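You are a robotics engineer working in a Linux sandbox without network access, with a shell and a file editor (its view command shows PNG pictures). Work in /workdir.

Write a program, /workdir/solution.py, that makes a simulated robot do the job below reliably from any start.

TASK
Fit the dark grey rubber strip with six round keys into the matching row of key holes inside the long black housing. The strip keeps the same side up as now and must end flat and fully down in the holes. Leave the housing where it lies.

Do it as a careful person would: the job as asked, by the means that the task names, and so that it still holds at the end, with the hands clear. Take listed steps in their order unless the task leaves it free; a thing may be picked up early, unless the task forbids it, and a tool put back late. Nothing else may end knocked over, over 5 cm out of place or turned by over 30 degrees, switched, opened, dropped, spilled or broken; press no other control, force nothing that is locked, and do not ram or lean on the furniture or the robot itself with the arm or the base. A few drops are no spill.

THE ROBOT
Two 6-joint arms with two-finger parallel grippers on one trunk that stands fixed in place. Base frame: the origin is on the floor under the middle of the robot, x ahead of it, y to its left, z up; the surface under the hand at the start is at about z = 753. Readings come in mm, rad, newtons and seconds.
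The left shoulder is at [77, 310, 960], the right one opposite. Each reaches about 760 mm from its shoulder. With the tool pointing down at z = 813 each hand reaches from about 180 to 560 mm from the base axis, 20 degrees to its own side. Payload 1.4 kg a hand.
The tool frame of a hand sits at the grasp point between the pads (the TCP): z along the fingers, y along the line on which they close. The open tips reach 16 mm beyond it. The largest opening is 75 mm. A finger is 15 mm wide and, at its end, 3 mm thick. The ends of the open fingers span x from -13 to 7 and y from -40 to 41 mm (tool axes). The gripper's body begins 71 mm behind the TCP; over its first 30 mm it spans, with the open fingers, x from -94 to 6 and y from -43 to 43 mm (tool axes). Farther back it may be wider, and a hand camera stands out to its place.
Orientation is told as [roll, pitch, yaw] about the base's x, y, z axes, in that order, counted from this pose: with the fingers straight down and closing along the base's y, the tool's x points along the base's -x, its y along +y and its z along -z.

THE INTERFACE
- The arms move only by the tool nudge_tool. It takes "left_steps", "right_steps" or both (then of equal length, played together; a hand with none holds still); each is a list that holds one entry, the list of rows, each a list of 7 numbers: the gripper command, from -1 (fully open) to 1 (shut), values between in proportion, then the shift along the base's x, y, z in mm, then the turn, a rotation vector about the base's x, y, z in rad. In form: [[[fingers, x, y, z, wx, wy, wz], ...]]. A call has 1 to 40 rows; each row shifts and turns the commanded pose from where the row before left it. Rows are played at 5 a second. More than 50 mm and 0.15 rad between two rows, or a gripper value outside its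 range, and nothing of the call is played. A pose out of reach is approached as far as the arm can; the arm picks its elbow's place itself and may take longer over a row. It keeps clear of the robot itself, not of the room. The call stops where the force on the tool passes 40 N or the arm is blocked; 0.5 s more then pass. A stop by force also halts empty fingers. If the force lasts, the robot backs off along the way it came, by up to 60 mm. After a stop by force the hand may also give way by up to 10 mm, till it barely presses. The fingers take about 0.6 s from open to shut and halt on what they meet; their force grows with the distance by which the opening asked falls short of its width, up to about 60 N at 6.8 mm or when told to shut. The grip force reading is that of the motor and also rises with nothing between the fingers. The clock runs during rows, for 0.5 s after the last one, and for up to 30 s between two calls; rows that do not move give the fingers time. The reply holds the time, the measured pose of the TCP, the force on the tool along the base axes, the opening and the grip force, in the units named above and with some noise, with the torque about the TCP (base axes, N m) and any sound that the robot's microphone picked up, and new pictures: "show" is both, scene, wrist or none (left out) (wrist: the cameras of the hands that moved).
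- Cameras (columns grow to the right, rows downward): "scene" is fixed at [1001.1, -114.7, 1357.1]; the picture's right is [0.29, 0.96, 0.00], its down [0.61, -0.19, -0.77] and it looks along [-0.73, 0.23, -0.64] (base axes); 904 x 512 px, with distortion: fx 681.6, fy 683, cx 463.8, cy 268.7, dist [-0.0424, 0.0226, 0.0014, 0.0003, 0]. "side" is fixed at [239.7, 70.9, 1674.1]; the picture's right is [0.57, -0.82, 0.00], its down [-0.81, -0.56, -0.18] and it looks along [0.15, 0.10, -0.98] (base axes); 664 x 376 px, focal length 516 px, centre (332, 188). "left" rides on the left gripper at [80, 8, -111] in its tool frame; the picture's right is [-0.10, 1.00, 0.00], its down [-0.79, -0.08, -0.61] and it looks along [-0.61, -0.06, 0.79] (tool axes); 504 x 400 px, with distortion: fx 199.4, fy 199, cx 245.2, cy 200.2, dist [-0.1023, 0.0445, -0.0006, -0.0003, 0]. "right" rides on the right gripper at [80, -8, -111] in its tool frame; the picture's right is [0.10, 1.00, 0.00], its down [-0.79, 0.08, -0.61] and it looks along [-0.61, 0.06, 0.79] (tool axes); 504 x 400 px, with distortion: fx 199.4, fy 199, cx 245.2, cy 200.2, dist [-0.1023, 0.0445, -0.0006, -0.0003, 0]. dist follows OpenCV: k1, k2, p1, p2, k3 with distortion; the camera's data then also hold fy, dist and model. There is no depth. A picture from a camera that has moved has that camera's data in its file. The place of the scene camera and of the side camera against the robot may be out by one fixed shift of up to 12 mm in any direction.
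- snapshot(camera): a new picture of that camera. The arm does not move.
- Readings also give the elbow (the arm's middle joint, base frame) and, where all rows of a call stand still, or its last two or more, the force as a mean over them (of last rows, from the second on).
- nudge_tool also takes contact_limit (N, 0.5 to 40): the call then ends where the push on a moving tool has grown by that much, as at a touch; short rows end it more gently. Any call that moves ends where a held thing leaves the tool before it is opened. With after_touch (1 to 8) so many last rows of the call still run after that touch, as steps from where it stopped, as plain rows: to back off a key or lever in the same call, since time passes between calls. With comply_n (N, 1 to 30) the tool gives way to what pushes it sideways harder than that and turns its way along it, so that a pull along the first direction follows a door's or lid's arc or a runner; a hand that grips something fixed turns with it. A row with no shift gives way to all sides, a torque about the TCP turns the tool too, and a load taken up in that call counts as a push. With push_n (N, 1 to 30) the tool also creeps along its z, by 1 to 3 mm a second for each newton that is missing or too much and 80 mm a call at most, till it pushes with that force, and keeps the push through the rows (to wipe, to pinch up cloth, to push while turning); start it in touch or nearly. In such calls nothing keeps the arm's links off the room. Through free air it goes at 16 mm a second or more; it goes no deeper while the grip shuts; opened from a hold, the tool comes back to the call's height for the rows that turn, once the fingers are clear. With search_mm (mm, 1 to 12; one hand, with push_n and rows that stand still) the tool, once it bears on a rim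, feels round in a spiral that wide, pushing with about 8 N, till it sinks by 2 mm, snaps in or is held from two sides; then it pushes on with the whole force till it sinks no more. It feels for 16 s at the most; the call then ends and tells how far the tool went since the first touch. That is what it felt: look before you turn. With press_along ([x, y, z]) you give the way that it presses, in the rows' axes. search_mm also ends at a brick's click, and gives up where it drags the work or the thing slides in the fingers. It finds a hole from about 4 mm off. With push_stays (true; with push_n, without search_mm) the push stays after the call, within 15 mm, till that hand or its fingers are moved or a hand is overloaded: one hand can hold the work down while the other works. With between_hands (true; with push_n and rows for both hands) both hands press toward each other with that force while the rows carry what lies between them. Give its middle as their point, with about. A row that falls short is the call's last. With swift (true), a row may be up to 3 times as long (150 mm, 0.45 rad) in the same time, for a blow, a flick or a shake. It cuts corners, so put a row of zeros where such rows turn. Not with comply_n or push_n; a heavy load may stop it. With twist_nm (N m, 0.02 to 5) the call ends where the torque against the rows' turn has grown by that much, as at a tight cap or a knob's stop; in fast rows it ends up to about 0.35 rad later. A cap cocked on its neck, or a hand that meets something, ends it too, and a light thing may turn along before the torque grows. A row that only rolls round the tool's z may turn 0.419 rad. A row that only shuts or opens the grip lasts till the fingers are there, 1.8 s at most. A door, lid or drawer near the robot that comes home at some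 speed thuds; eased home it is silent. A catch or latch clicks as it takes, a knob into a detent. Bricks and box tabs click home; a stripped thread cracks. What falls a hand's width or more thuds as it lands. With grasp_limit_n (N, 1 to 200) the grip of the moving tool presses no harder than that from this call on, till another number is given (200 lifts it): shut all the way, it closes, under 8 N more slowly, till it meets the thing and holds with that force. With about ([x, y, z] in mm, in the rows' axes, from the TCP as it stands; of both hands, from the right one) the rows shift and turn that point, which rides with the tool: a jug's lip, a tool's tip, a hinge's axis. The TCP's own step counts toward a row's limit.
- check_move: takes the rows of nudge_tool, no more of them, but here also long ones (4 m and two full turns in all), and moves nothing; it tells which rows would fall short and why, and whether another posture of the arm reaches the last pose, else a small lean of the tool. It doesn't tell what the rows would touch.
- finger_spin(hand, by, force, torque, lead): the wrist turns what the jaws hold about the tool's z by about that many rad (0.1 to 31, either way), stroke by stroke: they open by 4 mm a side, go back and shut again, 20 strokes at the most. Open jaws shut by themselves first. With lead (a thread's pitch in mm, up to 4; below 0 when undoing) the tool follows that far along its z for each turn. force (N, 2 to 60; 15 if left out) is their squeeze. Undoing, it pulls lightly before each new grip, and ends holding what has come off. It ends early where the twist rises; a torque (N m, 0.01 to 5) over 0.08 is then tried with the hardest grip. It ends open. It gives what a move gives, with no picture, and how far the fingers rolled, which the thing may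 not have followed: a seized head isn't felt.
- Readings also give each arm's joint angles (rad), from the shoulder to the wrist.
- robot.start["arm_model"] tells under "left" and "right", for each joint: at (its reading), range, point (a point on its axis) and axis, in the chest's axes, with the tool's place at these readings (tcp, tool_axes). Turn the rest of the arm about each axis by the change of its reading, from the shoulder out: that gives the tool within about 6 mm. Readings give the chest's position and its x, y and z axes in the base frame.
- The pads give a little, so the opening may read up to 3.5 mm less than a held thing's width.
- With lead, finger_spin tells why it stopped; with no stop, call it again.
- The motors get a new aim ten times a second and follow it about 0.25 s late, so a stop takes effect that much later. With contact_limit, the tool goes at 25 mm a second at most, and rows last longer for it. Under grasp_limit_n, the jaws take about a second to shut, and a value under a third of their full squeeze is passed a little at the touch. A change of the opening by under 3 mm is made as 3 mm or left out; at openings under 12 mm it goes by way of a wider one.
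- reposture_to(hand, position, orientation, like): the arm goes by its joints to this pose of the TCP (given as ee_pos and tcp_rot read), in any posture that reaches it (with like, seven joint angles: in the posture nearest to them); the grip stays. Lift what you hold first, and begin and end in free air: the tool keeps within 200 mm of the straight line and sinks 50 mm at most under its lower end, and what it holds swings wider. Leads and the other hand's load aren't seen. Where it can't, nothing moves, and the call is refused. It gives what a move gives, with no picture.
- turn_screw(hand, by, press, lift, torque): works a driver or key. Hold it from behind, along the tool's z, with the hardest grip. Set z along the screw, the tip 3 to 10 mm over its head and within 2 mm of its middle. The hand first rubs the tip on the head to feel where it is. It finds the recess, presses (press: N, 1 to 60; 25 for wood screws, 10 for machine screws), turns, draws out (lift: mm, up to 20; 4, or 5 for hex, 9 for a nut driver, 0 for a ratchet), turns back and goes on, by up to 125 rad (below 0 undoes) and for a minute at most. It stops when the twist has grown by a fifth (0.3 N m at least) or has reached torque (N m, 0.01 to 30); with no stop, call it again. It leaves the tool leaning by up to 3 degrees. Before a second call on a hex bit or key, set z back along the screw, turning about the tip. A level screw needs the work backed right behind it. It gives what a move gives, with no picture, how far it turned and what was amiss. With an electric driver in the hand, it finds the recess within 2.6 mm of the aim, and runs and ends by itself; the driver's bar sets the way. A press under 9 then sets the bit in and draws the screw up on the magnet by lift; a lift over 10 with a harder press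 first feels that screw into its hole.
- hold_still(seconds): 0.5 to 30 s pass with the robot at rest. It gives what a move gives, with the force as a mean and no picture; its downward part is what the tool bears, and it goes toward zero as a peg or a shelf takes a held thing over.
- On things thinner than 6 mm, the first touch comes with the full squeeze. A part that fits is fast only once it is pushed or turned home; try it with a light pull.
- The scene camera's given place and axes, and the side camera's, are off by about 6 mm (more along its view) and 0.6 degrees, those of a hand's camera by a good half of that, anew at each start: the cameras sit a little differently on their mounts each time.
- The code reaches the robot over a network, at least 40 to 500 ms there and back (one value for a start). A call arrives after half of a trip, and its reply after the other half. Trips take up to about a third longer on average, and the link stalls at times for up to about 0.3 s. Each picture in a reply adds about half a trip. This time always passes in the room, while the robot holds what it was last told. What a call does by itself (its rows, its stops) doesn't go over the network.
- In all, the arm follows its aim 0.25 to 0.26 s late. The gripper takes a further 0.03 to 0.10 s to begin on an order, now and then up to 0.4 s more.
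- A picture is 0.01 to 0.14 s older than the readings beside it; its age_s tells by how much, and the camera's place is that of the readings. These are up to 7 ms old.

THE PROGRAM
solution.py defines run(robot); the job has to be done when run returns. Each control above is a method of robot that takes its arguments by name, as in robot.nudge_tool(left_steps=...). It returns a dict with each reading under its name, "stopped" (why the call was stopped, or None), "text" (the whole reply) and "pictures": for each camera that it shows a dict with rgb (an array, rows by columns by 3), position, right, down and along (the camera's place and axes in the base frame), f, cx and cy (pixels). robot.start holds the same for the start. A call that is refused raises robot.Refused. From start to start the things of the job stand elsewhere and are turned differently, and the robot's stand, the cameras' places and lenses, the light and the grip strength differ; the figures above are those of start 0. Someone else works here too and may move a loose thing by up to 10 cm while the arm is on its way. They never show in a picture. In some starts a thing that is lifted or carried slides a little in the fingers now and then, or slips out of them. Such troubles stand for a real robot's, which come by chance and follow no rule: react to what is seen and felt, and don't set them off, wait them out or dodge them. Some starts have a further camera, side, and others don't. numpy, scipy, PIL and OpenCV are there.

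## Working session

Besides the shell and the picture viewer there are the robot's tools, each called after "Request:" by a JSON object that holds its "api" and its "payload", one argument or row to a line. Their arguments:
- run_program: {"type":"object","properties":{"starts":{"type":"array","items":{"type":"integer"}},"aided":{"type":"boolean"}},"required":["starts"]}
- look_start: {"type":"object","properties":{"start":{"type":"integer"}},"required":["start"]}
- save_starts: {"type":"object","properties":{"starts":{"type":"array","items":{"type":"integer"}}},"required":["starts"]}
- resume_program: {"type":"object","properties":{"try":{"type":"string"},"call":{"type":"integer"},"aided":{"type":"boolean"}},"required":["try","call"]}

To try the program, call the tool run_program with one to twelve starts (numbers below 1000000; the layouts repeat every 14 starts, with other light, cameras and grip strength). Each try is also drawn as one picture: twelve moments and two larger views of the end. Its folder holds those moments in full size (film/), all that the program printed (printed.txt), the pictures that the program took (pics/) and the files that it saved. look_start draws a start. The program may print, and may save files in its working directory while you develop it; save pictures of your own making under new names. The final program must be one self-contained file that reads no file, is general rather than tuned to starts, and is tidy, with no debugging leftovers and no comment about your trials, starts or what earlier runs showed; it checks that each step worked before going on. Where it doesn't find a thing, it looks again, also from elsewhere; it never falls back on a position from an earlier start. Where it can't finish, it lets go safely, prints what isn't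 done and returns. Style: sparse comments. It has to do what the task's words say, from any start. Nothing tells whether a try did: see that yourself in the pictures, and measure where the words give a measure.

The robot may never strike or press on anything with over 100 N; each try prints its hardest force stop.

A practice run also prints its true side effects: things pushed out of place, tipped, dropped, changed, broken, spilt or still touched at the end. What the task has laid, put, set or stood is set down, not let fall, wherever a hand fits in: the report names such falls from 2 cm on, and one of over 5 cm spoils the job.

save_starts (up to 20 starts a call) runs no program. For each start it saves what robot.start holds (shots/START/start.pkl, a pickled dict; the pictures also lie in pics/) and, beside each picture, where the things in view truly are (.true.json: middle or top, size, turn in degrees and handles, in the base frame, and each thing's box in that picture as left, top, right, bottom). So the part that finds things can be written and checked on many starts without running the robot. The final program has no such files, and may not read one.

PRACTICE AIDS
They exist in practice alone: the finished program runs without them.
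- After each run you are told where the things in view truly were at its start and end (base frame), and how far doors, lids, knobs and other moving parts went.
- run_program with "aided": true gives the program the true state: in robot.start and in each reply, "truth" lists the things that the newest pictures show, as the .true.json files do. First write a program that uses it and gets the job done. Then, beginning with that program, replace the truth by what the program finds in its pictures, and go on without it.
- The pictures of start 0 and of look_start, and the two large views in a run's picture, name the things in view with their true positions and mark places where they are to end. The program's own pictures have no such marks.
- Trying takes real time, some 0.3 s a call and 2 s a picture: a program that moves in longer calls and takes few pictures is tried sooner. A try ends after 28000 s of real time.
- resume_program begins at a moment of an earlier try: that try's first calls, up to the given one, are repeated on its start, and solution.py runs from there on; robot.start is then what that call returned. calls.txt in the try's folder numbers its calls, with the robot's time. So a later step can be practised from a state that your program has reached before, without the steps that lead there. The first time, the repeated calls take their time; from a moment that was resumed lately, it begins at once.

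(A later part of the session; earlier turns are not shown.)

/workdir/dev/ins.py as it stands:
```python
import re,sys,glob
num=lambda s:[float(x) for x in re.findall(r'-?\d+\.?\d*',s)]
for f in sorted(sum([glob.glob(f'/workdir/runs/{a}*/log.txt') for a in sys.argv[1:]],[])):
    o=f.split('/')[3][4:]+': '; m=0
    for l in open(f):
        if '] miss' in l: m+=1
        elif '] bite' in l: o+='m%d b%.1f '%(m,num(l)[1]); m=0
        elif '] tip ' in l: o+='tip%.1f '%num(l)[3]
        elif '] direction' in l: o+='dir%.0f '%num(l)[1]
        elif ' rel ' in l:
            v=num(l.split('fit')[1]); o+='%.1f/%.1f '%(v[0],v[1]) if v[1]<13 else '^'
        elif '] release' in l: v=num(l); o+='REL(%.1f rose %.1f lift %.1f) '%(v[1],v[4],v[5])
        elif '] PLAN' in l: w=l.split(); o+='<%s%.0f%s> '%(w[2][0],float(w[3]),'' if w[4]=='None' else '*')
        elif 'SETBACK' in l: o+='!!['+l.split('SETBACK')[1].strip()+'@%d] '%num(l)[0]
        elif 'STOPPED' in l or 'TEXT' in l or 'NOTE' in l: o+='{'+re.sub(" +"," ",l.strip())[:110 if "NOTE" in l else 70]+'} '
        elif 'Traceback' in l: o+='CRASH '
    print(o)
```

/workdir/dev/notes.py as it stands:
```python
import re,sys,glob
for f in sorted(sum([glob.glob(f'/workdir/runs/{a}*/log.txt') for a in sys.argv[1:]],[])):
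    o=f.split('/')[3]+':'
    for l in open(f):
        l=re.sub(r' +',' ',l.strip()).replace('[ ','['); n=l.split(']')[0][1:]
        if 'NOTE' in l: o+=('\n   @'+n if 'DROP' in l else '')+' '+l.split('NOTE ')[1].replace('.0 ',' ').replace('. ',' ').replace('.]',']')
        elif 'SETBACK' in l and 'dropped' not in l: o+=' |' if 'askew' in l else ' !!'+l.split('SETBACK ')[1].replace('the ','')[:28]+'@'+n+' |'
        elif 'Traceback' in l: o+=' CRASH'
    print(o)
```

```bash
cd /workdir; python dev/notes.py 040 | fold -w 220; python dev/ins.py 040 | cut -c1-200
```

```text
040_start72:
040_start73: !!strip is not where it was se@13 |
040_start74:
040_start75:
040_start76:
040_start77: !!strip is not fully down in h@74 | rescue 29 [1 -2 5] press | rescue 29 [1 -3 5] press | rescue 29 [-0 -2 5] press | rescue 29 [0 -2 5] press | rescue 29 [-0 -1 5] press | rescue 29 [0 -2 4] press | rescue 
29 [0 -2 4] press | rescue 29 [0 -2 5] press |
040_start78: !!right arm was stopped@104 | rescue -29 [0 -1 6] press | rescue -29 [0 -1 6] press | rescue -29 [1 -0 5] press | rescue -29 [1 -1 5] press | rescue -29 [1 0 6] opening 2.9 !!housing is not where it was @307
 |
040_start79: !!strip is not where it was se@13 |
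040_start80: !!strip is not where it was se@30 | !!strip is not fully down in h@165 | rescue 29 [-2 -2 5] press !!a pose is out of reach@199 | rescue 29 [-2 -0 5] press !!a pose is out of reach@233 | rescue 29 [-3 -0 5] 
press !!a pose is out of reach@269 | rescue 29 [-2 1 5] press !!a pose is out of reach@302 | rescue 29 [-2 -1 5] press !!a pose is out of reach@339 | rescue 29 [-2 0 5] press !!a pose is out of reach@375 | rescue 29 [-2 
-0 5] press !!a pose is out of reach@413 | rescue 29 [-2 -0 5] press !!a pose is out of reach@447 | rescue 29 [-2 0 5] press !!a pose is out of reach@482 | rescue 29 [-2 0 5] press !!a pose is out of reach@517 | rescue 2
9 [-2 -0 5] press !!a pose is out of reach@561 | rescue 29 [-3 0 5] press !!a pose is out of reach@604 | rescue 29 [-3 0 5] press !!a pose is out of reach@639 | rescue 29 [-2 1 6] press !!a pose is out of reach@678 | res
cue 29 [-2 -0 5] press !!a pose is out of reach@713 | rescue 29 [-2 1 5] press !!a pose is out of reach@749 | rescue 29 [-2 -0 5] press !!a pose is out of reach@790 | rescue 29 [-1 -0 6] press !!a pose is out of reach@82
4 |
040_start81:
040_start82:
040_start83:
start72: <r8> <r8> dir7 tip10.7 m0 b9.5 m6 b3.2 ^^^^0.3/9.7 1.1/5.7 0.6/2.0 0.5/3.3 REL(16.3 rose 4.5 lift -0.2) 0.8/0.4 
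start73: <l17> <l11> !![the strip is not where it was seen@13] <r8> <r11> dir-5 tip25.8 m0 b9.9 m4 b3.6 ^^^1.2/8.2 1.1/7.3 1.2/7.5 0.4/9.6 2.7/8.1 0.3/7.6 0.3/4.0 REL(17.9 rose 3.5 lift 0.5) 0.8/0.6 
start74: <l14> <l11> dir-8 tip20.1 m0 b8.9 m5 b3.6 ^^^^^1.4/11.4 0.9/7.5 0.8/5.3 0.8/4.2 REL(16.1 rose 4.5 lift 0.3) 0.4/0.2 
start75: <r14*> <r14*> <r14*> dir-8 tip13.5 m0 b8.6 <r14> dir-5 tip19.4 m0 b9.8 m4 b3.6 ^^^0.6/8.5 0.8/4.5 REL(17.8 rose 4.6 lift 0.8) 0.2/0.9 
start76: <r17*> <r14*> <r14*> dir6 tip18.7 m0 b9.5 <r14> dir8 tip20.7 m0 b10.2 m12 b2.0 m3 b3.1 ^^^1.6/9.2 2.4/9.2 2.1/7.9 1.4/10.1 1.0/10.3 0.5/0.6 1.1/4.7 REL(17.6 rose 3.2 lift 0.2) 1.1/0.1 
start77: <r14> <r14> dir-6 tip16.3 m0 b8.9 m4 b4.0 ^^^1.2/9.0 1.1/7.8 1.2/7.6 0.8/9.7 1.5/5.6 1.4/5.7 1.2/5.9 1.5/3.7 REL(17.7 rose 3.7 lift 1.8) 1.4/3.0 !![the strip is not fully down in the holes@74
start78: <r8*> <r8*> <r8*> dir10 tip16.1 m0 b9.3 <r8> dir8 tip14.0 m0 b9.1 m6 b3.6 {[104] STOPPED stopped in row 4 (right hand): the held thing left the t} !![the right arm was stopped@104] 2.5/4.3 {[
start79: <r8> <r8> !![the strip is not where it was seen@13] <r8*> <r8*> dir3 tip14.2 m0 b10.2 <r8> dir6 tip17.9 m0 b9.3 m3 b3.4 ^^^^^1.6/8.4 0.5/7.9 0.9/1.8 1.1/5.5 1.1/5.5 0.2/4.1 REL(16.3 rose 3.9 
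start80: <r14*> <r11*> <r11*> !![the strip is not where it was seen@30] <r11*> dir-5 tip13.3 m0 b9.2 <r11> dir-6 tip15.0 m0 b9.7 m9 b1.5 m6 b2.7 ^^^^^0.7/10.5 0.9/3.6 REL(17.8 rose 4.4 lift 2.5) 1.3/3
start81: <l8> <l8> dir2 tip14.8 m0 b9.1 m4 b5.7 m2 b3.3 ^^1.3/10.1 1.5/6.6 1.9/6.6 1.3/10.3 2.4/11.7 1.0/9.0 1.7/6.9 0.6/8.2 1.7/6.9 0.5/7.8 1.0/4.2 REL(17.7 rose 4.7 lift 1.4) 0.7/0.2 
start82: <r8*> <r8*> <r8*> dir-1 tip20.2 m0 b9.0 <r8> dir-7 tip19.8 m0 b9.5 m12 b3.0 ^^1.4/6.7 1.4/5.7 0.5/4.1 REL(16.4 rose 4.7 lift 1.0) 1.0/0.4 
start83: <l8> <l8> dir-5 tip14.9 m0 b10.1 m4 b3.7 ^^1.2/9.8 0.7/8.6 0.7/4.2 REL(15.9 rose 3.6 lift 0.8) 1.1/0.4 
```

```bash
cd /workdir; ls; wc -l src/*.py; cat src/d_job.py
```

```text
dev
pics
runs
shots
solution.py
src
start0
   93 src/a_base.py
  161 src/b_vision.py
  174 src/c_arm.py
  522 src/d_job.py
  950 total


def row_of(housing):
    """The frame of the row of holes, with x away from the robot."""
    return housing if housing.R[0, 0] > 0 else housing @ HALF_TURN


def over_seat(housing, height):
    """The strip with its keys this high over their seat, leaning away from the housing's wall."""
    wall = np.sign(housing.R[0, 0])
    lean = rot(EX * ROLL * wall)
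    return row_of(housing) @ Pose((SEAT + height - 7) * EZ + 7 * lean[:, 2] - EY * wall * max(0, height - 14) / 4, lean)


def fit_of(strip):
    """For a strip in the row's frame: how far the worse end key is off its hole, and how far above its seat."""
    ends = np.outer(ROW[[0, -1]], EX)
    return norm((strip @ (ends - 7 * EZ) - ends)[:, :2], axis=1).max(), (strip @ ends)[:, 2].max() - SEAT


class Job:
    def __init__(self, robot):
        self.robot = robot
        self.arms = [Arm(robot, 'left'), Arm(robot, 'right')]
        self.arm = None
        self.housing, self.located = None, False
        self.keys = STRIP
        self.held = None  # the strip in the tool frame, as long as it may be between the fingers
        self.source = None  # where it last lay on the mat
        self.last = None  # the arm that last came near it, and the place
        self.inserter = None  # the arm and tilt that last took it to the housing
        self.missed = False  # whether the last pinch at a fallen strip failed

    def park(self, arm):
        place = Pose([260, 400 if arm.side == 'left' else -400, 980], DOWN)
        if norm(arm.pose.p - place.p) > 30:
            arm.rise(HIGH)
            arm.move(place)

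    def use(self, arm):
        for other in self.arms:
            if other is not arm:
                self.park(other)
        self.arm = arm

    def fixed_views(self):
        for name in ('side', 'scene'):
            if name in self.robot.start['pictures']:
                yield View(self.robot.snapshot(camera=name)['pictures'][name])

    def views(self):
        if self.arm:
            yield self.arm.look()
        yield from self.fixed_views()
        self.use(None)
        yield from self.fixed_views()
        for k, x, y in [(0, 430, 90), (1, 430, -70), (1, 490, -10), (0, 490, 160), (0, 360, 20), (1, 370, -150)]:
            self.use(self.arms[k])
            self.arm.move(self.arm.nearest(Pose([x, y, 900], rot(-EY * 0.2) @ DOWN)))
            yield self.arm.look()

    def locate(self, name, find):
        height = TABLE + TOP
        for view in self.views():
            pose = find(view, Pose([430, 20, height]), (240, 300))
            if pose:
                eye = view.pose.p
                say('located', name, ps(pose), eye, tru())
                return Pose(eye + (pose.p - eye) * (eye[2] - height) / (eye[2] - pose.p[2]), rot(EZ * pose.yaw))
        raise Setback('the %s was not found' % name)

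    def reaching(self, places, tilts, bend=0.9):
        """The arm and the least forward tilt of its fingers that reach all these places."""
        for tilt in np.radians(tilts):
            for arm in sorted(self.arms, key=lambda a: a is not self.arm):
                if all(arm.reaches(place @ arm.grasp(tilt), bend) for place in places):
                    return arm, tilt

    def bare_places(self, strip):
        """Places beside the housing with room for the strip and the fingers; the strip's own place counts as bare."""
        self.use(None)
        views, found = list(self.fixed_views()), []
        room = np.stack(np.broadcast_arrays(np.arange(-60.0, 61, 4), np.arange(-40.0, 41, 4)[:, None], -TOP), -1)
        for y in (54, -90, 62, -98, 72, -108, 85, -120, 100, -140):
            for x in sorted(range(-96, 97, 12), key=abs):
                place = Pose([*(self.housing @ [x, y, 0])[:2], TABLE + TOP], self.housing.flat().R)
                bare = np.all(np.abs((strip.inv @ place @ room)[..., :2]) < [90, 26], -1)
                for view in views:
                    bare |= view.shows_mat(place @ room)
                if bare.mean() > 0.985:
                    found.append(place)
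        return found

    def plan(self, strip, may_relay):
        """Arm and tilt for the insertion, and the move, if any, that first lays the strip within better reach."""
        seat = over_seat(self.housing, 0)
        direct = self.reaching([strip, seat], STEEP)
        if may_relay and not direct:
            places = self.bare_places(strip)
            for tilts in (STEEP, SHALLOW):
                for tilt in STEEP + SHALLOW[:1]:
                    for place in places:
                        second = self.reaching([place, seat], [tilt], 0.95)
                        first = second and self.reaching([strip, place], tilts, 0.85)
                        if first:
                            return (*second, (*first, place))
        direct = direct or self.reaching([strip, seat], SHALLOW) or self.reaching([strip, seat], SHALLOW[::-1], 0.7)
        if not direct:
            raise Setback('the strip is out of reach')
        return (*direct, None)

    def calibrate(self, arm, tilt):
        """Brings the arm's readings into the frame in which the housing was located."""
        self.use(arm)
        known, self.located = self.housing.flat(self.housing.yaw), False
        arm.grip_to(WIDE)
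        for height in (100, 55):
            arm.move(arm.nearest(known.flat() @ arm.grasp(tilt) + height * EZ))
            seen = arm.look().find_housing(Pose(known.p), 150, known)
            say('housing', ps(seen), arm.pose.p)
            if not seen or norm(seen.p - known.p) > 60 or norm(log(known.R.T @ seen.R)) > 0.25:
                raise Setback('the housing is not where it was seen')
            arm.correct(seen, known)
        self.housing, self.located, arm.calibrated = known, True, True
        say('lean', arm.side, eul(arm.lean), arm.shift)
        arm.rise(HIGH)

    def see_housing(self, view):
        housing = best([view.fit(HOUSING, self.housing, (0.03, 0.01, 0.02), 8)], 8)
        if not housing:
            self.located = self.arm.calibrated = False
            raise Setback('the housing is not where it was seen')
        self.housing = housing
        return housing

    def see_strip(self, guess, reach):
        view, level = self.arm.look(), guess.flat(guess.yaw)
        strip = view.fit(self.keys, guess, (0.02, 0.1, 1), 10, level.R)
        if not strip or len(strip.marks) < 6:
            found = view.find_strip(level, reach + 70)
            strip = found and view.fit(self.keys, found, (0.02, 0.1, 1)) or strip
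        say('strip', ps(strip), tru())
        if not strip or len(strip.marks) < 5 or norm((strip.p - guess.p)[:2]) > reach:
            raise Setback('the strip is not where it was seen')
        return strip

    def approach(self, strip, hand):
        """Comes down over the strip. Its uneven keys make it seem to slope and to drift, which tells its ends apart."""
        arm, seen = self.arm, []
        self.keys, self.last = STRIP, (arm, strip)
        for height, reach in ((95, 45), (45, 12), (10, 8)):
            pose = strip.flat(strip.yaw) @ hand + height * EZ
            if height == 10 and not arm.reaches(pose, 0.65):
                raise Setback('the strip is farther off than it seemed')
            arm.move(pose if height == 10 else arm.nearest(pose))
            strip = self.see_strip(strip, reach)
            seen.append((strip, arm.pose.p))
        first, _, last = [pose.inv @ tcp - tcp @ strip.flat(strip.yaw).R for pose, tcp in seen]
        evidence = (first - last) @ [1, 0, 1.5] + 40 * sum(pose.R[2, 0] for pose, _ in seen) - 1.2
        self.keys = [('key', x * EX) for x in ROW + np.sign(evidence) * UNEVEN]
        say('direction', evidence, (first - last) @ [1, 0, 1.5], tru())
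        return strip

    def gauge(self, strip):
        """Learns where the fingertips are, as the camera sees it, by touching the mat beside the strip."""
        arm = self.arm
        arm.touch(30)
        strip = self.see_strip(strip, 6)
        tip = arm.tip + arm.pose.R[2] * (strip.p[2] - TOP - (arm.pose @ arm.tip)[2])
        say('tip', tip)
        if norm(tip - TIP) > 16:
            raise Setback('something is in the way of the fingers')
        arm.tip = tip
        return strip

    def pinch(self, strip, tilt, force):
        """Shuts the fingers on the strip, which also shows where their middle is."""
        arm = self.arm
        self.held = Pose(arm.pose.inv @ strip.p, arm.grasp(tilt).R.T @ rot(-EY * strip.R[2, 0]))
        arm.fingers(0, rows=9, grasp_limit_n=force)
        strip = self.check_grip(arm.look())
        arm.tip = np.array([arm.tip[0], self.held.p[1], arm.tip[2]])
        say('bite', self.bite(), arm.tip)
        return strip

    def pick(self, strip, tilt):
        """Takes the strip with the fingertips right down on the mat."""
        self.arm.grip_to(WIDE)
        strip = self.gauge(self.approach(strip, self.arm.grasp(tilt)))
        self.source = strip.flat(strip.yaw)
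        return self.pinch(strip, tilt, 30)

    def take(self, strip, tilt):
        """Takes the strip by its plate alone, trying again till the camera confirms it."""
        arm = self.arm
        for _ in range(50):
            if self.held:
                arm.fingers(NARROW)
                self.held = None
            strip = self.see_strip(strip, 8)
            hand, level = arm.grasp(tilt), strip.flat(strip.yaw)
            miss = level.inv @ (arm.pose @ hand.inv).p
            say('miss', miss)
            if np.all(np.abs(miss) < [4, 2.5, 0.75]):
                strip = self.pinch(strip, tilt, 12)
                if abs(self.bite() - BITE) < 0.75:
                    return
            else:
                lined_up = abs(miss[1]) < 1.5 or miss[2] < BITE - 1.5
                arm.move(level @ hand + (0 if lined_up else BITE + 3) * EZ, free=False)
        raise Setback('the fingers did not get the strip by its plate')

    def lift(self):
        arm = self.arm
        arm.rise(arm.pose.p[2] + max(15, self.source.p[2] + CARRY - (arm.pose @ self.held).p[2]), step=12)
        self.check_grip(arm.look())

    def bite(self):
        return -(self.held.inv @ self.arm.tip)[2]

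    def check_grip(self, view):
        arm = self.arm
        strip = view.fit(self.keys, arm.pose @ self.held, (0.003, 0.1, 0.05), 10)
        say('held', ps(strip and arm.pose.inv @ strip), arm.opening, strip and len(strip.marks), tru())
        if not strip or not 12 < arm.opening < 18:
            raise Setback('the strip does not lie right in the hand')
        self.held = arm.pose.inv @ strip
        return strip

    def lower(self, goal):
        arm = self.arm
        arm.rise(goal.p[2] + CARRY, step=12)
        arm.move(arm.nearest(goal + CARRY * EZ), step=20)
        arm.move(arm.nearest(goal + 7 * EZ), step=10)
        arm.touch(24)

    def set_down(self, place):
        self.lower(Pose([*place.p[:2], self.source.p[2]], place.R) @ self.held.inv)
        self.arm.fingers(WIDE)
        self.let_go()
        self.arm.rise(HIGH, step=15)

    def let_go(self):
        self.last, self.held = (self.arm, self.arm.pose @ self.held), None

    def compare(self, view, strip):
        """How the strip fits the holes, both taken from one picture."""
        rel = row_of(self.see_housing(view)).inv @ strip
        say('   rel', ps(rel), 'fit', np.array(fit_of(rel)), '| H', ps(self.housing))
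        return fit_of(rel)

    def hover(self, height):
        arm = self.arm
        arm.move(over_seat(self.housing, height) @ self.held.inv, step=max(5, height / 2), free=height > 15)
        view = arm.look()
        strip = self.check_grip(view)
        if self.bite() > 4.9:
            raise Setback('the strip has slid in the fingers')
        return self.compare(view, strip)

    def insert(self):
        for height, tolerance in ((CARRY - 3, 8.5), (19, 2.4)):
            if not any(self.hover(height)[0] < tolerance for _ in range(8)):
                raise Setback('the strip could not be lined up')
        self.arm.fingers(0, grasp_limit_n=50)
        height = 8.5
        for _ in range(30):
            off, above = self.hover(height)
            entered = above < 4.8
            # Fingertips nearer to the floor would wedge between the wall and the display's ribs.
            if entered and off < 2 and SEAT + above - self.bite() > 2:
                return
            height = 2.1 + self.bite() / 2 if entered or off < (1.0 if above > 6.2 else 1.5) else 8.5
        raise Setback('the keys did not enter the holes')

    def lifts_housing(self, way):
        """Rises a little, and goes back down if the housing comes along."""
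        arm = self.arm
        low, under = arm.pose, self.see_housing(arm.look()).inv @ arm.pose @ arm.tip
        start = self.housing @ under
        for _ in range(4):
            arm.move(arm.pose + 4 * way, step=4, free=False)
            if arm.pose.p[2] > low.p[2] + 3:
                break
        lifted = (self.see_housing(arm.look()) @ under - start)[2] > 0.6 * (arm.pose.p - low.p)[2]
        say('release', arm.opening, 'rose', arm.pose.p - low.p, 'lifted', (self.housing @ under - start)[2], tru())
        if lifted:
            say('NOTE LIFTED')
            arm.move(low, step=4, free=False)
        return lifted

    def release(self):
        """Opens just enough to free the strip, and makes sure that the fingers do not take the housing along."""
        arm = self.arm
        away = rot(self.housing.R[:, 0] * ROLL) @ EZ
        for width in (17.6, 17.6, 18.0, 18.0):
            arm.fingers(width)
            low = arm.pose
            if not self.lifts_housing(away):
                self.let_go()
                arm.move(arm.pose + 28 * away, step=10)
                arm.fingers(WIDE)
                return
            arm.fingers(0)
            arm.move(low + 2.5 * away, step=4, free=False)
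        raise Setback('the fingers stick in the housing')

    def seated(self):
        view = self.arm.look()
        strip = view.fit(self.keys, row_of(self.see_housing(view)) + SEAT * EZ, (0.003, 0.1, 0.05), 4)
        say('final', ps(strip), tru())
        if not strip or len(strip.marks) < 5:
            return False
        off, above = self.compare(view, strip)
        return off < 2.5 and above < 1.6

    def inspect(self, arm, tilt):
        if not arm.calibrated:
            self.calibrate(arm, tilt)
        self.use(arm)
        arm.grip_to(WIDE)
        arm.move(row_of(self.housing) @ arm.grasp(tilt) + 48 * EZ)
        return self.seated()

    def survey(self):
        """Looks from both sides about the place where a hand was last at the strip, which may have fallen over."""
        arm, last = self.last
        near, fits = Pose([*last.p[:2], TABLE + 12], last.flat().R), []
        self.use(arm)
        arm.grip_to(2 * WIDE)
        for side in (40, -40):
            arm.move(arm.nearest(near @ (arm.grasp(0.25) + [0, side, 75])))
            fits.append(arm.look().find_fallen(self.keys, near, (-36, -12, 12, 36), (-0.2, 0, 0.2)))
        say('survey', [f and (round(f.score, 1), round(np.degrees(f.roll))) for f in fits], tru())
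        return best(fits)

    def cramped(self, strip, room=24):
        x, y, _ = self.housing.inv @ strip.p
        return abs(x) < 160 and WALLS[1] - room < y < WALLS[0] + room

    def away(self, level):
        """Which way along the frame's y leads away from the nearest wall, how far off that is, and how high."""
        distance, rim = min(zip((self.housing.inv @ level.p)[1] - WALLS, RIMS), key=lambda wall: abs(wall[0]))
        return np.sign(distance * self.housing.R[:, 1] @ level.R[:, 1]), abs(distance), rim

    def stroke(self, level, tilt, start, end):
        """Draws the shut fingertips from one point of a level frame to another."""
        arm, hand = self.arm, self.arm.grasp(tilt, 0)
        arm.fingers(0, rows=9)
        arm.move(level @ (hand + start) + 12 * EZ, step=10)
        arm.settle(level @ (hand + start))
        for point in np.linspace(start, end, 5)[1:]:
            arm.move(level @ (hand + point), step=4, free=False)
            say('stroke', point, level.inv @ (arm.pose @ hand.inv).p)

    def grab(self, level, tilt, section, away, limit):
        """Pinches the strip as it lies, leaning away from the wall and reaching no deeper than the limit."""
        arm, (_, left, bottom), (_, right, top) = self.arm, section.min(0), section.max(0)
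        depth = min(4 - section[[0, 3], 2].min(), -1 - bottom, limit)
        hand = level @ (arm.grasp(tilt, depth, -0.12 * away) + ((left + right) / 2 + 1.2 * away) * EY)
        arm.grip_to(right - left + 6)
        arm.move(hand + (depth + 18) * EZ, step=10)
        arm.settle(hand + (depth + top + 4) * EZ)
        arm.settle(hand)
        say('grab', level.inv @ arm.pose.p - level.inv @ hand.p, depth)
        self.held = arm.pose.inv @ level
        arm.fingers(0, rows=9, grasp_limit_n=12)
        say('NOTE opening', arm.opening)
        if not 1.5 < arm.opening < 16.5 or self.cramped(level) and self.lifts_housing(EZ):
            arm.fingers(max(arm.opening, right - left) + 5)
            self.let_go()
            self.missed = True
            raise Setback('the fingers did not get the strip alone')

    def turn_over(self, edgewise):
        """Stands the strip, held by a key, on its edge and pushes it over."""
        arm, forward = self.arm, edgewise.R[:, 2] * [1, 1, 0] / np.sin(TURN)
        self.lower(edgewise @ self.held.inv + 3 * EZ)
        start = arm.pose + -2.5 * EZ
        arm.fingers(0, grasp_limit_n=4)
        arm.move(start + 6 * forward, step=4, free=False)
        arm.grip_to(arm.opening + 4.5)
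        self.let_go()
        arm.move(start + 26 * forward, step=7, free=False)
        say('push', arm.pose.p - start.p, tru())
        arm.move(arm.pose + 20 * edgewise.R[:, 2], step=8)

    def free_place(self, strip, arm, flipped):
        """The fingers' tilt and where to lay the strip, leaning toward the housing if it is to be turned over."""
        places = [Pose([*strip.p[:2], TABLE + TOP], strip.flat().R), *self.bare_places(strip)]
        for tilt in np.radians(STEEP[2:] + SHALLOW):
            for place in places:
                lean = place @ Pose([0, 0, 0], rot(EX * TURN * self.away(place)[0] * flipped))
                reached = (arm.reaches(pose @ arm.grasp(tilt), 0.85) for pose in (strip.flat(), place, lean))
                if not self.cramped(place, 64 if flipped else 44) and all(reached):
                    self.source = place
                    return tilt, lean
        raise Setback('there is no room to lay the strip down')

    def rescue(self, strip):
        """One step toward a strip that stands on its keys with room around it."""
        able = [arm for arm in self.arms if arm.reaches(strip.flat() @ arm.grasp(np.radians(SHALLOW[-1])), 0.85)]
        if not able:
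            raise Setback('the strip is out of reach')
        arm = self.arm if self.arm in able else able[0]
        self.last = arm, strip
        flipped, cramped = strip.R[2, 2] < 0, self.cramped(strip)
        tilt, place = self.free_place(strip, arm, flipped)
        if not arm.calibrated:
            self.calibrate(arm, tilt)
        self.use(arm)
        arm.grip_to(2 * WIDE)
        for height in (75, 35):
            arm.move(arm.nearest(strip.flat() @ arm.grasp(tilt) + height * EZ + 25 * strip.R[:, 2] * [1, 1, 0]))
            view = arm.look()
            strip = view.find_fallen(self.keys, strip.flat(), (-8, 8), [0])
            if not strip or flipped != (strip.R[2, 2] < 0):
                raise Setback('the strip is not where it was seen')
        say('NOTE rescue', np.degrees(strip.roll).round(), (self.housing.inv @ strip.p).round())
        if cramped:
            self.see_housing(view)
        # A finger that came between two keys would stick there.
        strip = (strip @ FLIP if flipped else strip) @ Pose([-13.5, 0, 0])
        level = strip.flat()
        section = level.inv @ strip @ (SECTION * [1, 0.6 if flipped else 1, 1])
        away, distance, rim = self.away(level)
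        near, top = (away * section[:, 1]).min(), section[:, 2].max()
        _, y, height = self.housing.inv @ level.p
        inside, missed, self.missed = self.cramped(level, 0), self.missed, False
        limit = min(3.2 if flipped else TOP, height - 4.3 if inside else TOP,
                    height + 0.8 - rim if cramped and distance + near < 7.5 else TOP)
        if inside and abs(y) < 2.5 and height < 5.5:
            say('NOTE press')
            for x in (-32, 17, 66):
                self.stroke(level, tilt, [x, 0, 3], [x, 0, -5])
                arm.move(arm.pose + 20 * EZ, step=10)
        elif not cramped and not flipped:
            facing = np.sign(strip.R[:, 2] @ level.R[:, 1])
            self.stroke(level, tilt, [0, 12 * facing, -1.5], [0, -15 * facing, 4.5])
        elif limit + top / 2 > 2.5 and not (cramped and missed):
            self.grab(level, tilt, section, away, limit)
            (self.turn_over if flipped else self.set_down)(place)
        elif abs(strip.roll) < 0.7 and not flipped:
            say('NOTE tip', distance + near)
            edge = section[0 if away > 0 else 3]
            self.stroke(level, tilt, edge + [0, 1.3 * away, 3], edge + [0, 2.5 * away, -7])
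        else:
            say('NOTE drag', distance + near)
            self.stroke(level, tilt, [0, away * (near + 4.5), top - 2], [0, away * (near + 26), top - 4])

    def clear(self):
        """Lays down what is held and lifts the hand away."""
        if self.held:
            self.arm.fingers(0, rows=9)
            if self.arm.opening > 1.5:
                self.set_down(self.source)
            else:
                self.let_go()
        if self.arm:
            self.arm.rise(HIGH, step=15)

    def fetch(self):
        """Finds the strip and picks it up with the arm that will fit it."""
        may_relay = True
        for _ in range(8):
            strip = self.last and self.survey() or self.locate('strip', View.find_strip)
            self.last = None
            if self.cramped(strip) or abs(strip.roll) > 0.7:
                self.rescue(strip)
                raise Setback('the strip lies askew')
            strip = strip.flat()
            arm, tilt, relay = self.plan(strip, may_relay)
            say('PLAN', arm.side, np.degrees(tilt), relay and (relay[0].side, np.degrees(relay[1]), relay[2].p))
            if not arm.calibrated:
                self.calibrate(arm, tilt)
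            elif relay and not relay[0].calibrated:
                self.calibrate(relay[0], 0.4)
            elif relay:
                self.use(relay[0])
                self.pick(strip, relay[1])
                self.lift()
                self.set_down(relay[2])
                may_relay = False
            else:
                self.use(arm)
                self.take(self.pick(strip, tilt), tilt)
                self.lift()
                self.inserter = arm, tilt
                return
        raise Setback('the strip could not be picked up')

    def attempt(self):
        if not self.located:
            self.housing, self.located = self.locate('housing', partial(View.find_housing, former=self.housing)), True
        if self.inserter:
            if self.inspect(*self.inserter):
                return
            self.arm.rise(HIGH)
        self.fetch()
        self.insert()
        self.release()
        if not self.seated():
            raise Setback('the strip is not fully down in the holes')


def run(robot):
    job = Job(robot)
    for _ in range(20):
        try:
            job.clear()
            job.attempt()
            outcome = 'The strip is seated.'
            break
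        except (Setback, robot.Refused) as setback:
            say('SETBACK', setback)
            outcome = 'The strip is not fitted: %s.' % setback
    try:
        job.clear()
        job.use(None)
    except (Setback, robot.Refused) as setback:
        outcome += ' The hands are not clear: %s.' % setback
    print(outcome)
```

```bash
cd /workdir; cat src/a_base.py; cat src/c_arm.py
```

```text
"""Fits the six-key rubber strip into the key holes of the black housing."""
from functools import partial

import cv2
import numpy as np
from scipy import ndimage
from scipy.optimize import least_squares
from scipy.spatial import cKDTree
from scipy.spatial.transform import Rotation

norm = np.linalg.norm
EX, EY, EZ = np.eye(3)
DOWN = np.diag([-1.0, 1.0, -1.0])
TABLE = 753.0
HIGH = TABLE + 110  # the tool travels clear of everything from here up
GREEN = 0.8  # least greenness of the mat
TOP = 9.0  # height of the strip
SEAT = 2.2  # height of its top over the housing's floor, when it is fully down
BITE = 3.3  # how far the fingertips reach below its top
ROLL = 0.1  # lean of the hand away from the housing's wall
TURN = 0.65  # lean of the hand for turning the strip over
WIDE, NARROW = 33.0, 21.0  # openings of the fingers
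CARRY = 42.0  # the strip is carried no higher than this
STEEP, SHALLOW = (8, 11, 14, 17), (20, 23, 26, 29, 32)  # forward tilts of the fingers, in degrees
TIP = np.array([7.0, 0.0, 16.0])  # the fingers' lowest corner in the tool frame

# The parts' round marks in mm: x along the row, y toward the housing's near wall, z up.
ROW = np.array([-56.45, -33.6, -11.45, 11.45, 33.6, 56.45])
HOLES = [(x, 0, 0) for x in (-56.2, -33.6, -11.7, 11.2, 33.5, 56.7)]
POSTS = [(-69.5, 0.4, 5.2), (69.9, 0.3, 4.9), (-23.6, -7.6, 5.2), (-23.6, 6.9, 5.1), (23.5, -7.6, 5.2),
         (23.4, 6.9, 5.1), (-36.1, -34.3, 5.6), (1.3, -34.5, 5.5), (37.6, -34.4, 5.2), (-108.8, -35.4, 21.4),
         (-57.3, -35.3, 21.4), (108.4, -38.5, 19.1), (-110.9, 6.6, 18.2), (-80.6, 6.6, 20.3), (80, 4.5, 20)]
CELLS = [(x, y, 2.6) for x in (-26.55, -7.35, 9.3, 27.5) for y in (-30.15, -40.05)]
RINGS = [(39.1, -25.4, 2.1), (39.2, -42.2, 2.2), (-39.2, -21.4, -1.9)]
WALLS, RIMS = np.array([12.7, -54.7]), (3.8, 9.2)  # the housing's long walls in y, and their heights
SECTION = np.array([(0, side * y, z) for side in (1, -1) for y, z in ((8, 0), (8, -3.3), (4.5, -TOP))])
UNEVEN = np.array([0.2, -0.03, -0.17, -0.17, -0.03, 0.2])  # the keys' shift toward one end of the strip
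STRIP = [('key', x * EX) for x in ROW]
HOUSING = [(kind, np.array(mark, float)) for kind, marks in
           (('hole', HOLES), ('post', POSTS), ('cell', CELLS), ('ring', RINGS)) for mark in marks]
# How each mark looks: half its patch, and nested discs as (radius, depth, shade).
LOOKS = {'key': (7.2, [(6.15, 0, -1), (4.6, 1.1, 0), (2.6, 0.1, 0.5)]),
         'foot': (5.6, [(12.0, 0, 0), (4.7, 3.5, -1), (4.4, 0, 0.7)]),
         'hole': (8.0, [(5.55, 0, 0), (5.3, 2.0, 1)]),
         'post': (3.8, [(2.8, 0, 1), (1.0, 0, 0)]),
         'ring': (4.4, [(3.8, 0, 1), (2.4, 0, 0)]),
         'cell': (6.0, [(6.7, 0, 1), (4.85, 0, 0), (4.2, 0, 1), (2.0, 0, 0)])}


class Setback(Exception):
    """A step did not work; the job is taken up again from what is seen."""


def rot(vector):
    return cv2.Rodrigues(np.asarray(vector, float))[0]


def log(R):
    return Rotation.from_matrix(R).as_rotvec()


class Pose:
    def __init__(self, p, R=np.eye(3)):
        self.p, self.R = np.asarray(p, float), R

    def __matmul__(self, other):
        if isinstance(other, Pose):
            return Pose(self @ other.p, self.R @ other.R)
        return np.asarray(other, float) @ self.R.T + self.p

    def __add__(self, shift):
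        return Pose(self.p + shift, self.R)

    @property
    def inv(self):
        return Pose(-self.p @ self.R, self.R.T)

    @property
    def yaw(self):
        return np.arctan2(self.R[1, 0], self.R[0, 0])

    @property
    def roll(self):
        return np.arctan2(self.R[2, 1], self.R[2, 2])

    def flat(self, near=0.0):
        """Laid level, and turned end for end if that brings its yaw closer to `near`."""
        return Pose(self.p, rot(EZ * (near + (self.yaw - near + np.pi / 2) % np.pi - np.pi / 2)))


HALF_TURN = Pose([0, 0, 0], rot(EZ * np.pi))
FLIP = Pose([0, 0, -TOP], rot(EX * np.pi))  # from the strip's top to the feet of its keys, and back


class Arm:
    """One arm. Its readings are set right by the housing, and its joints' friction is allowed for."""
    JOINTS = [0, 1, 3, 4, 5, 6]
    FRICTION = np.array([2.8, 14.0, 5.5, 2.5, 3.3, 4.5]) / 1000  # how far each joint trails its command, in rad

    def __init__(self, robot, side):
        self.robot, self.side = robot, side
        start, joints = robot.start, self.JOINTS
        model = start['arm_model'][side]
        chest = Pose(start['chest position'], Rotation.from_matrix(np.array(start['chest axes']).T).as_matrix())
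        self.at, self.limits = np.array(model['at'])[joints], np.array(model['range'])[joints]
        self.points = chest @ np.array(model['point'])[joints]
        self.axes = np.array(model['axis'])[joints] @ chest.R.T
        self.axes /= norm(self.axes, axis=1)[:, None]
        self.tool = chest @ Pose(model['tcp'], Rotation.from_matrix(np.array(model['tool_axes']).T).as_matrix())
        self.sag, self.trim, self.moves = np.zeros(6), np.zeros(6), 0
        self.lean, self.shift, self.calibrated = np.eye(3), np.zeros(3), False
        self.tip = TIP
        self.read(start)
        self.grip_to(self.opening)
        self.aim = self.raw

    def fk(self, q):
        link, axes, points = Pose([0, 0, 0]), [], []
        for axis, point, angle in zip(self.axes, self.points, q - self.at):
            axes.append(link.R @ axis)
            points.append(link @ point)
            turn = rot(axis * angle)
            link = link @ Pose(point - turn @ point, turn)
        tool = link @ self.tool
        return tool, np.vstack([np.cross(axes, tool.p - points).T, np.transpose(axes)])

    def ik(self, raw, q=None):
        q = self.q if q is None else q
        weight = np.array([1, 1, 1, 200, 200, 200.0])
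        for _ in range(30):
            tool, J = self.fk(q)
            miss = np.r_[raw.p - tool.p, log(raw.R @ tool.R.T)] * weight
            if norm(miss) < 0.01:
                break
            J = J * weight[:, None]
            step = J.T @ np.linalg.solve(J @ J.T + 10 * np.eye(6), miss)
            q = np.clip(q + step * min(1, 0.4 / np.abs(step).max()), *self.limits.T)
        return q, norm(miss) < 0.5

    def swing(self, p):
        away = p - self.points[0]
        return rot(EZ * np.arctan2(away[1], away[0]))

    def skew(self, p):
        return self.swing(p) @ self.lean @ self.swing(p).T

    def as_read(self, pose):
        p = pose.p - self.shift
        return Pose(p, self.skew(p).T @ pose.R)

    @property
    def pose(self):
        return Pose(self.raw.p + self.shift, self.skew(self.raw.p) @ self.raw.R)

    def correct(self, seen, known):
        """Corrects the readings so that what the camera sees lies where it is known to lie."""
        local, swing = self.pose.inv @ seen.p, self.swing(self.raw.p)
        self.lean = swing.T @ known.R @ seen.R.T @ swing @ self.lean
        self.shift = self.shift + known.p - self.pose @ local

    def reaches(self, pose, bend=0.78):
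        """Whether the tool gets there with the elbow still bent this much; a straighter arm is unsteady."""
        q, ok = self.ik(self.as_read(pose))
        return ok and q[2] > bend and np.all(np.abs(q - self.limits.mean(1)) < np.ptp(self.limits, axis=1) / 2 - 0.04)

    def nearest(self, pose):
        """This pose, drawn toward the shoulder till it is within reach."""
        for _ in range(40):
            if self.reaches(pose):
                break
            pose = pose + self.swing(pose.p) @ (-5 * EX)
        return pose

    def grasp(self, tilt, bite=BITE, roll=0.0):
        """The tool's pose in the strip's frame."""
        hand = rot(-EY * tilt) @ DOWN
        return Pose([0, 0, 0], rot(EX * roll)) @ Pose(np.array([-4, 0, -bite]) - hand @ self.tip, hand)

    def read(self, reply):
        side = self.side
        self.raw = Pose(reply[side + '_ee_pos'], Rotation.from_euler('xyz', reply[side + '_tcp_rot']).as_matrix() @ DOWN)
        self.opening = reply[side + '_opening']
        self.q = self.ik(self.raw, np.array(reply[side + '_joint angles'])[self.JOINTS])[0]

    def play(self, rows, **options):
        grip = float(np.clip(self.grip, -1, 1))
        reply = self.robot.nudge_tool(**{self.side + '_steps': [[[grip, *map(float, row)] for row in rows]]}, **options)
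        self.read(reply)
        if reply['stopped'] or 'out of reach' in reply['text']:
            self.aim = self.raw
            if np.any(rows):
                raise Setback('the %s arm was stopped' % self.side)
        return reply

    def send(self, aim, step=30.0):
        """Takes the command in a straight line to this aim."""
        shift, turn = aim.p - self.aim.p, log(aim.R @ self.aim.R.T)
        n = int(np.clip(np.ceil(max(norm(shift) / step, norm(turn) / min(0.13, step / 150))), 1, 40))
        self.aim = aim
        self.play([np.r_[shift, turn] / n] * n)

    def move(self, pose, step=30.0, free=True):
        """Moves the tool itself to this pose. Where it may touch something, a miss is made up only a little."""
        raw = self.as_read(pose)
        goal, ok = self.ik(raw)
        if not ok:
            raise Setback('a pose is out of reach')
        back = log(self.raw.R @ raw.R.T)
        share = min(1.0, 15 / max(norm(raw.p - self.raw.p), 200 * norm(back), 1e-6))
        last_leg = goal - self.ik(Pose(raw.p + (self.raw.p - raw.p) * share, rot(back * share) @ raw.R), goal)[0]
        way = np.sign(last_leg) * (np.abs(last_leg) > [0.0005, 0.001, 0.001, 0.002, 0.0015, 0.003])
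        middle = self.sag if free else self.sag + self.trim
        lag = np.clip(self.ik(self.aim)[0] - self.q, middle - self.FRICTION, middle + self.FRICTION)
        lead = np.where(way != 0, middle + way * self.FRICTION, lag)
        self.send(self.fk(np.clip(goal + lead, *self.limits.T))[0], step)
        miss = np.clip(goal - self.q, -0.015, 0.015) * (way != 0)
        if free:
            self.moves += 1
            self.sag, self.trim = np.clip(self.sag + max(0.35, 0.8 / self.moves) * miss, -0.05, 0.05), np.zeros(6)
        else:
            self.trim = np.clip(self.trim + 0.3 * miss, -0.007, 0.007)
        say('      mv', self.raw.p - raw.p, 'bend', self.q[2], self.sag * 1000, self.trim * 1000)

    def settle(self, pose):
        """Comes down to a pose as closely as it can, without pressing on what is in the way."""
        for n in range(6):
            self.move(pose, step=10, free=False)
            miss = (self.pose.p - pose.p) @ pose.flat().R
            if np.all(np.abs(miss) < [3, 1, 1.2]) or n and miss[2] > 3.5:
                return

    def rise(self, height, step=30.0):
        for _ in range(5):
            if self.pose.p[2] > height - 4:
                return
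            self.move(self.nearest(self.pose + (height - self.pose.p[2]) * EZ), step)
        raise Setback('the %s arm does not rise' % self.side)

    def touch(self, depth):
        """Goes down in short steps till the tool no longer follows."""
        heights = [self.raw.p[2]]
        for _ in range(int(depth / 2) + 5):
            self.send(self.aim + -2 * EZ)
            heights.append(self.raw.p[2])
            if len(heights) > 4 and np.abs(np.diff(heights[-5:])).max() < 0.65:
                say('touch', np.diff(heights))
                return
        raise Setback('nothing was touched')

    def grip_to(self, opening):
        """Sets the opening that goes with the next move."""
        self.grip = 1 - opening / 37.5

    def fingers(self, opening, rows=5, **options):
        before = self.raw.p, self.opening  # dev
        self.grip_to(opening)
        self.play(np.zeros((rows, 6)), **options)
        say('fingers', before[1], self.opening, self.raw.p - before[0])

    def look(self):
        """A picture from the hand, once it is at rest."""
        for _ in range(3):
            before = self.raw.p
            picture = self.play(np.zeros((1, 6)), show='wrist')['pictures'][self.side]
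            if norm(self.raw.p - before) < 2:
                break
        return View(picture, self.pose @ self.raw.inv)
```

```bash
cd /workdir; cat dev/tr.py; cat dev/v.py; python dev/tr.py 040_start77 56 82
```

```text
import sys; sys.path.insert(0,'/workdir/dev')
from view import *
from scipy.spatial.transform import Rotation as Rt
L=load(sys.argv[1]); a,b=map(int,sys.argv[2:4])
for i in range(a,min(b,len(L))):
    n,k,r=L[i]; s='left' if 'left_steps' in k else 'right'
    t=[t for t in (r.get('truth') or []) if 'silicone' in t['name']]; h=[t for t in (r.get('truth') or []) if 'key holes' in t['name']]
    if n!='nudge_tool': continue
    print(i,s[0],r[s+'_ee_pos'],np.degrees(r[s+'_tcp_rot']).round().astype(int),r[s+'_opening'],t and f"{np.int_(t[0]['centre'])} t{t[0]['tilt']} y{t[0]['yaw']:.0f}",h and np.int_(h[0]['top'][:2]), 'pic' if r.get('pictures') else '')
import sys; sys.path.insert(0,'/workdir/dev')
from view import *
L=load(sys.argv[1]); want=[int(a) for a in sys.argv[2:]]
ims=[label(gam(p['rgb'])[:, :],f'{i} {c}') for i,c,p in pics(L) if i in want]
sheet(ims,min(3,len(ims)),'/tmp/v.png')
56 r [414.4, -92.5, 785.0] [  5 -13  -2] 14.7 [418 -89 767] t6 y-180 [420 -88] 
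57 r [414.4, -92.4, 785.0] [  5 -13  -2] 14.7 [418 -89 767] t6 y-180 [420 -88] pic
58 r [415.3, -91.9, 787.2] [  5 -13  -2] 14.7 [419 -88 769] t6 y-180 [420 -88] 
59 r [415.4, -91.8, 787.3] [  5 -13  -2] 14.7 [419 -88 769] t6 y-180 [420 -88] pic
60 r [417.4, -92.8, 782.7] [  5 -14  -3] 14.7 [421 -87 765] t6 y-180 [420 -88] 
61 r [417.3, -92.7, 782.6] [  5 -14  -3] 14.7 [420 -87 765] t6 y-180 [420 -88] pic
62 r [416.6, -91.2, 783.0] [  3 -14  -2] 14.7 [420 -87 765] t5 y180 [420 -88] 
63 r [416.5, -90.7, 782.8] [  3 -14  -2] 14.7 [420 -87 765] t5 y180 [420 -88] pic
64 r [416.2, -90.4, 782.4] [  3 -14  -2] 14.7 [420 -87 765] t4 y-180 [420 -88] 
65 r [416.2, -90.4, 782.4] [  3 -14  -2] 14.7 [420 -87 765] t4 y-180 [420 -88] pic
66 r [416.0, -88.7, 779.0] [  1 -14  -1] 14.7 [420 -85 761] t3 y-180 [420 -88] 
67 r [416.1, -88.8, 779.1] [  1 -14  -1] 14.7 [420 -85 761] t3 y-180 [420 -88] pic
68 r [416.3, -89.7, 779.5] [  0 -14  -1] 17.7 [420 -86 762] t18 y180 [420 -88] 
69 r [416.3, -89.7, 779.5] [  0 -14  -1] 17.7 [420 -86 762] t18 y180 [420 -88] pic
70 r [416.3, -91.4, 783.0] [  0 -13  -1] 17.7 [420 -87 763] t25 y180 [420 -87] 
71 r [416.8, -91.7, 783.2] [  0 -14  -1] 17.7 [420 -87 763] t25 y180 [420 -87] pic
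72 r [418.6, -94.8, 811.3] [  0 -14  -2] 17.7 [420 -86 763] t25 y180 [420 -87] 
73 r [419.2, -94.7, 813.1] [  0 -14  -1] 32.7 [420 -86 763] t25 y180 [420 -87] 
74 r [419.3, -94.7, 813.2] [  0 -14  -1] 32.7 [420 -86 763] t25 y180 [420 -87] pic
75 r [420.0, -94.4, 862.0] [  0 -14  -1] 32.7 [420 -86 763] t25 y180 [420 -87] 
76 r [415.7, -91.4, 822.5] [ -1 -12  -1] 32.7 [420 -86 763] t25 y180 [420 -87] 
77 r [415.6, -91.3, 822.5] [ -1 -12  -1] 32.7 [420 -86 763] t25 y180 [420 -87] pic
78 r [418.7, -89.8, 863.1] [ -1 -12  -1] 32.7 [420 -86 763] t25 y180 [420 -87] 
79 r [415.7, -50.2, 851.0] [ -1 -12  -1] 65.7 [420 -86 763] t25 y180 [420 -87] 
80 r [415.8, -50.1, 850.9] [ -1 -12  -1] 65.7 [420 -86 763] t25 y180 [420 -87] pic
81 r [417.6, -132.1, 853.4] [ -1 -13  -1] 65.7 [420 -86 763] t25 y180 [420 -87] 
```

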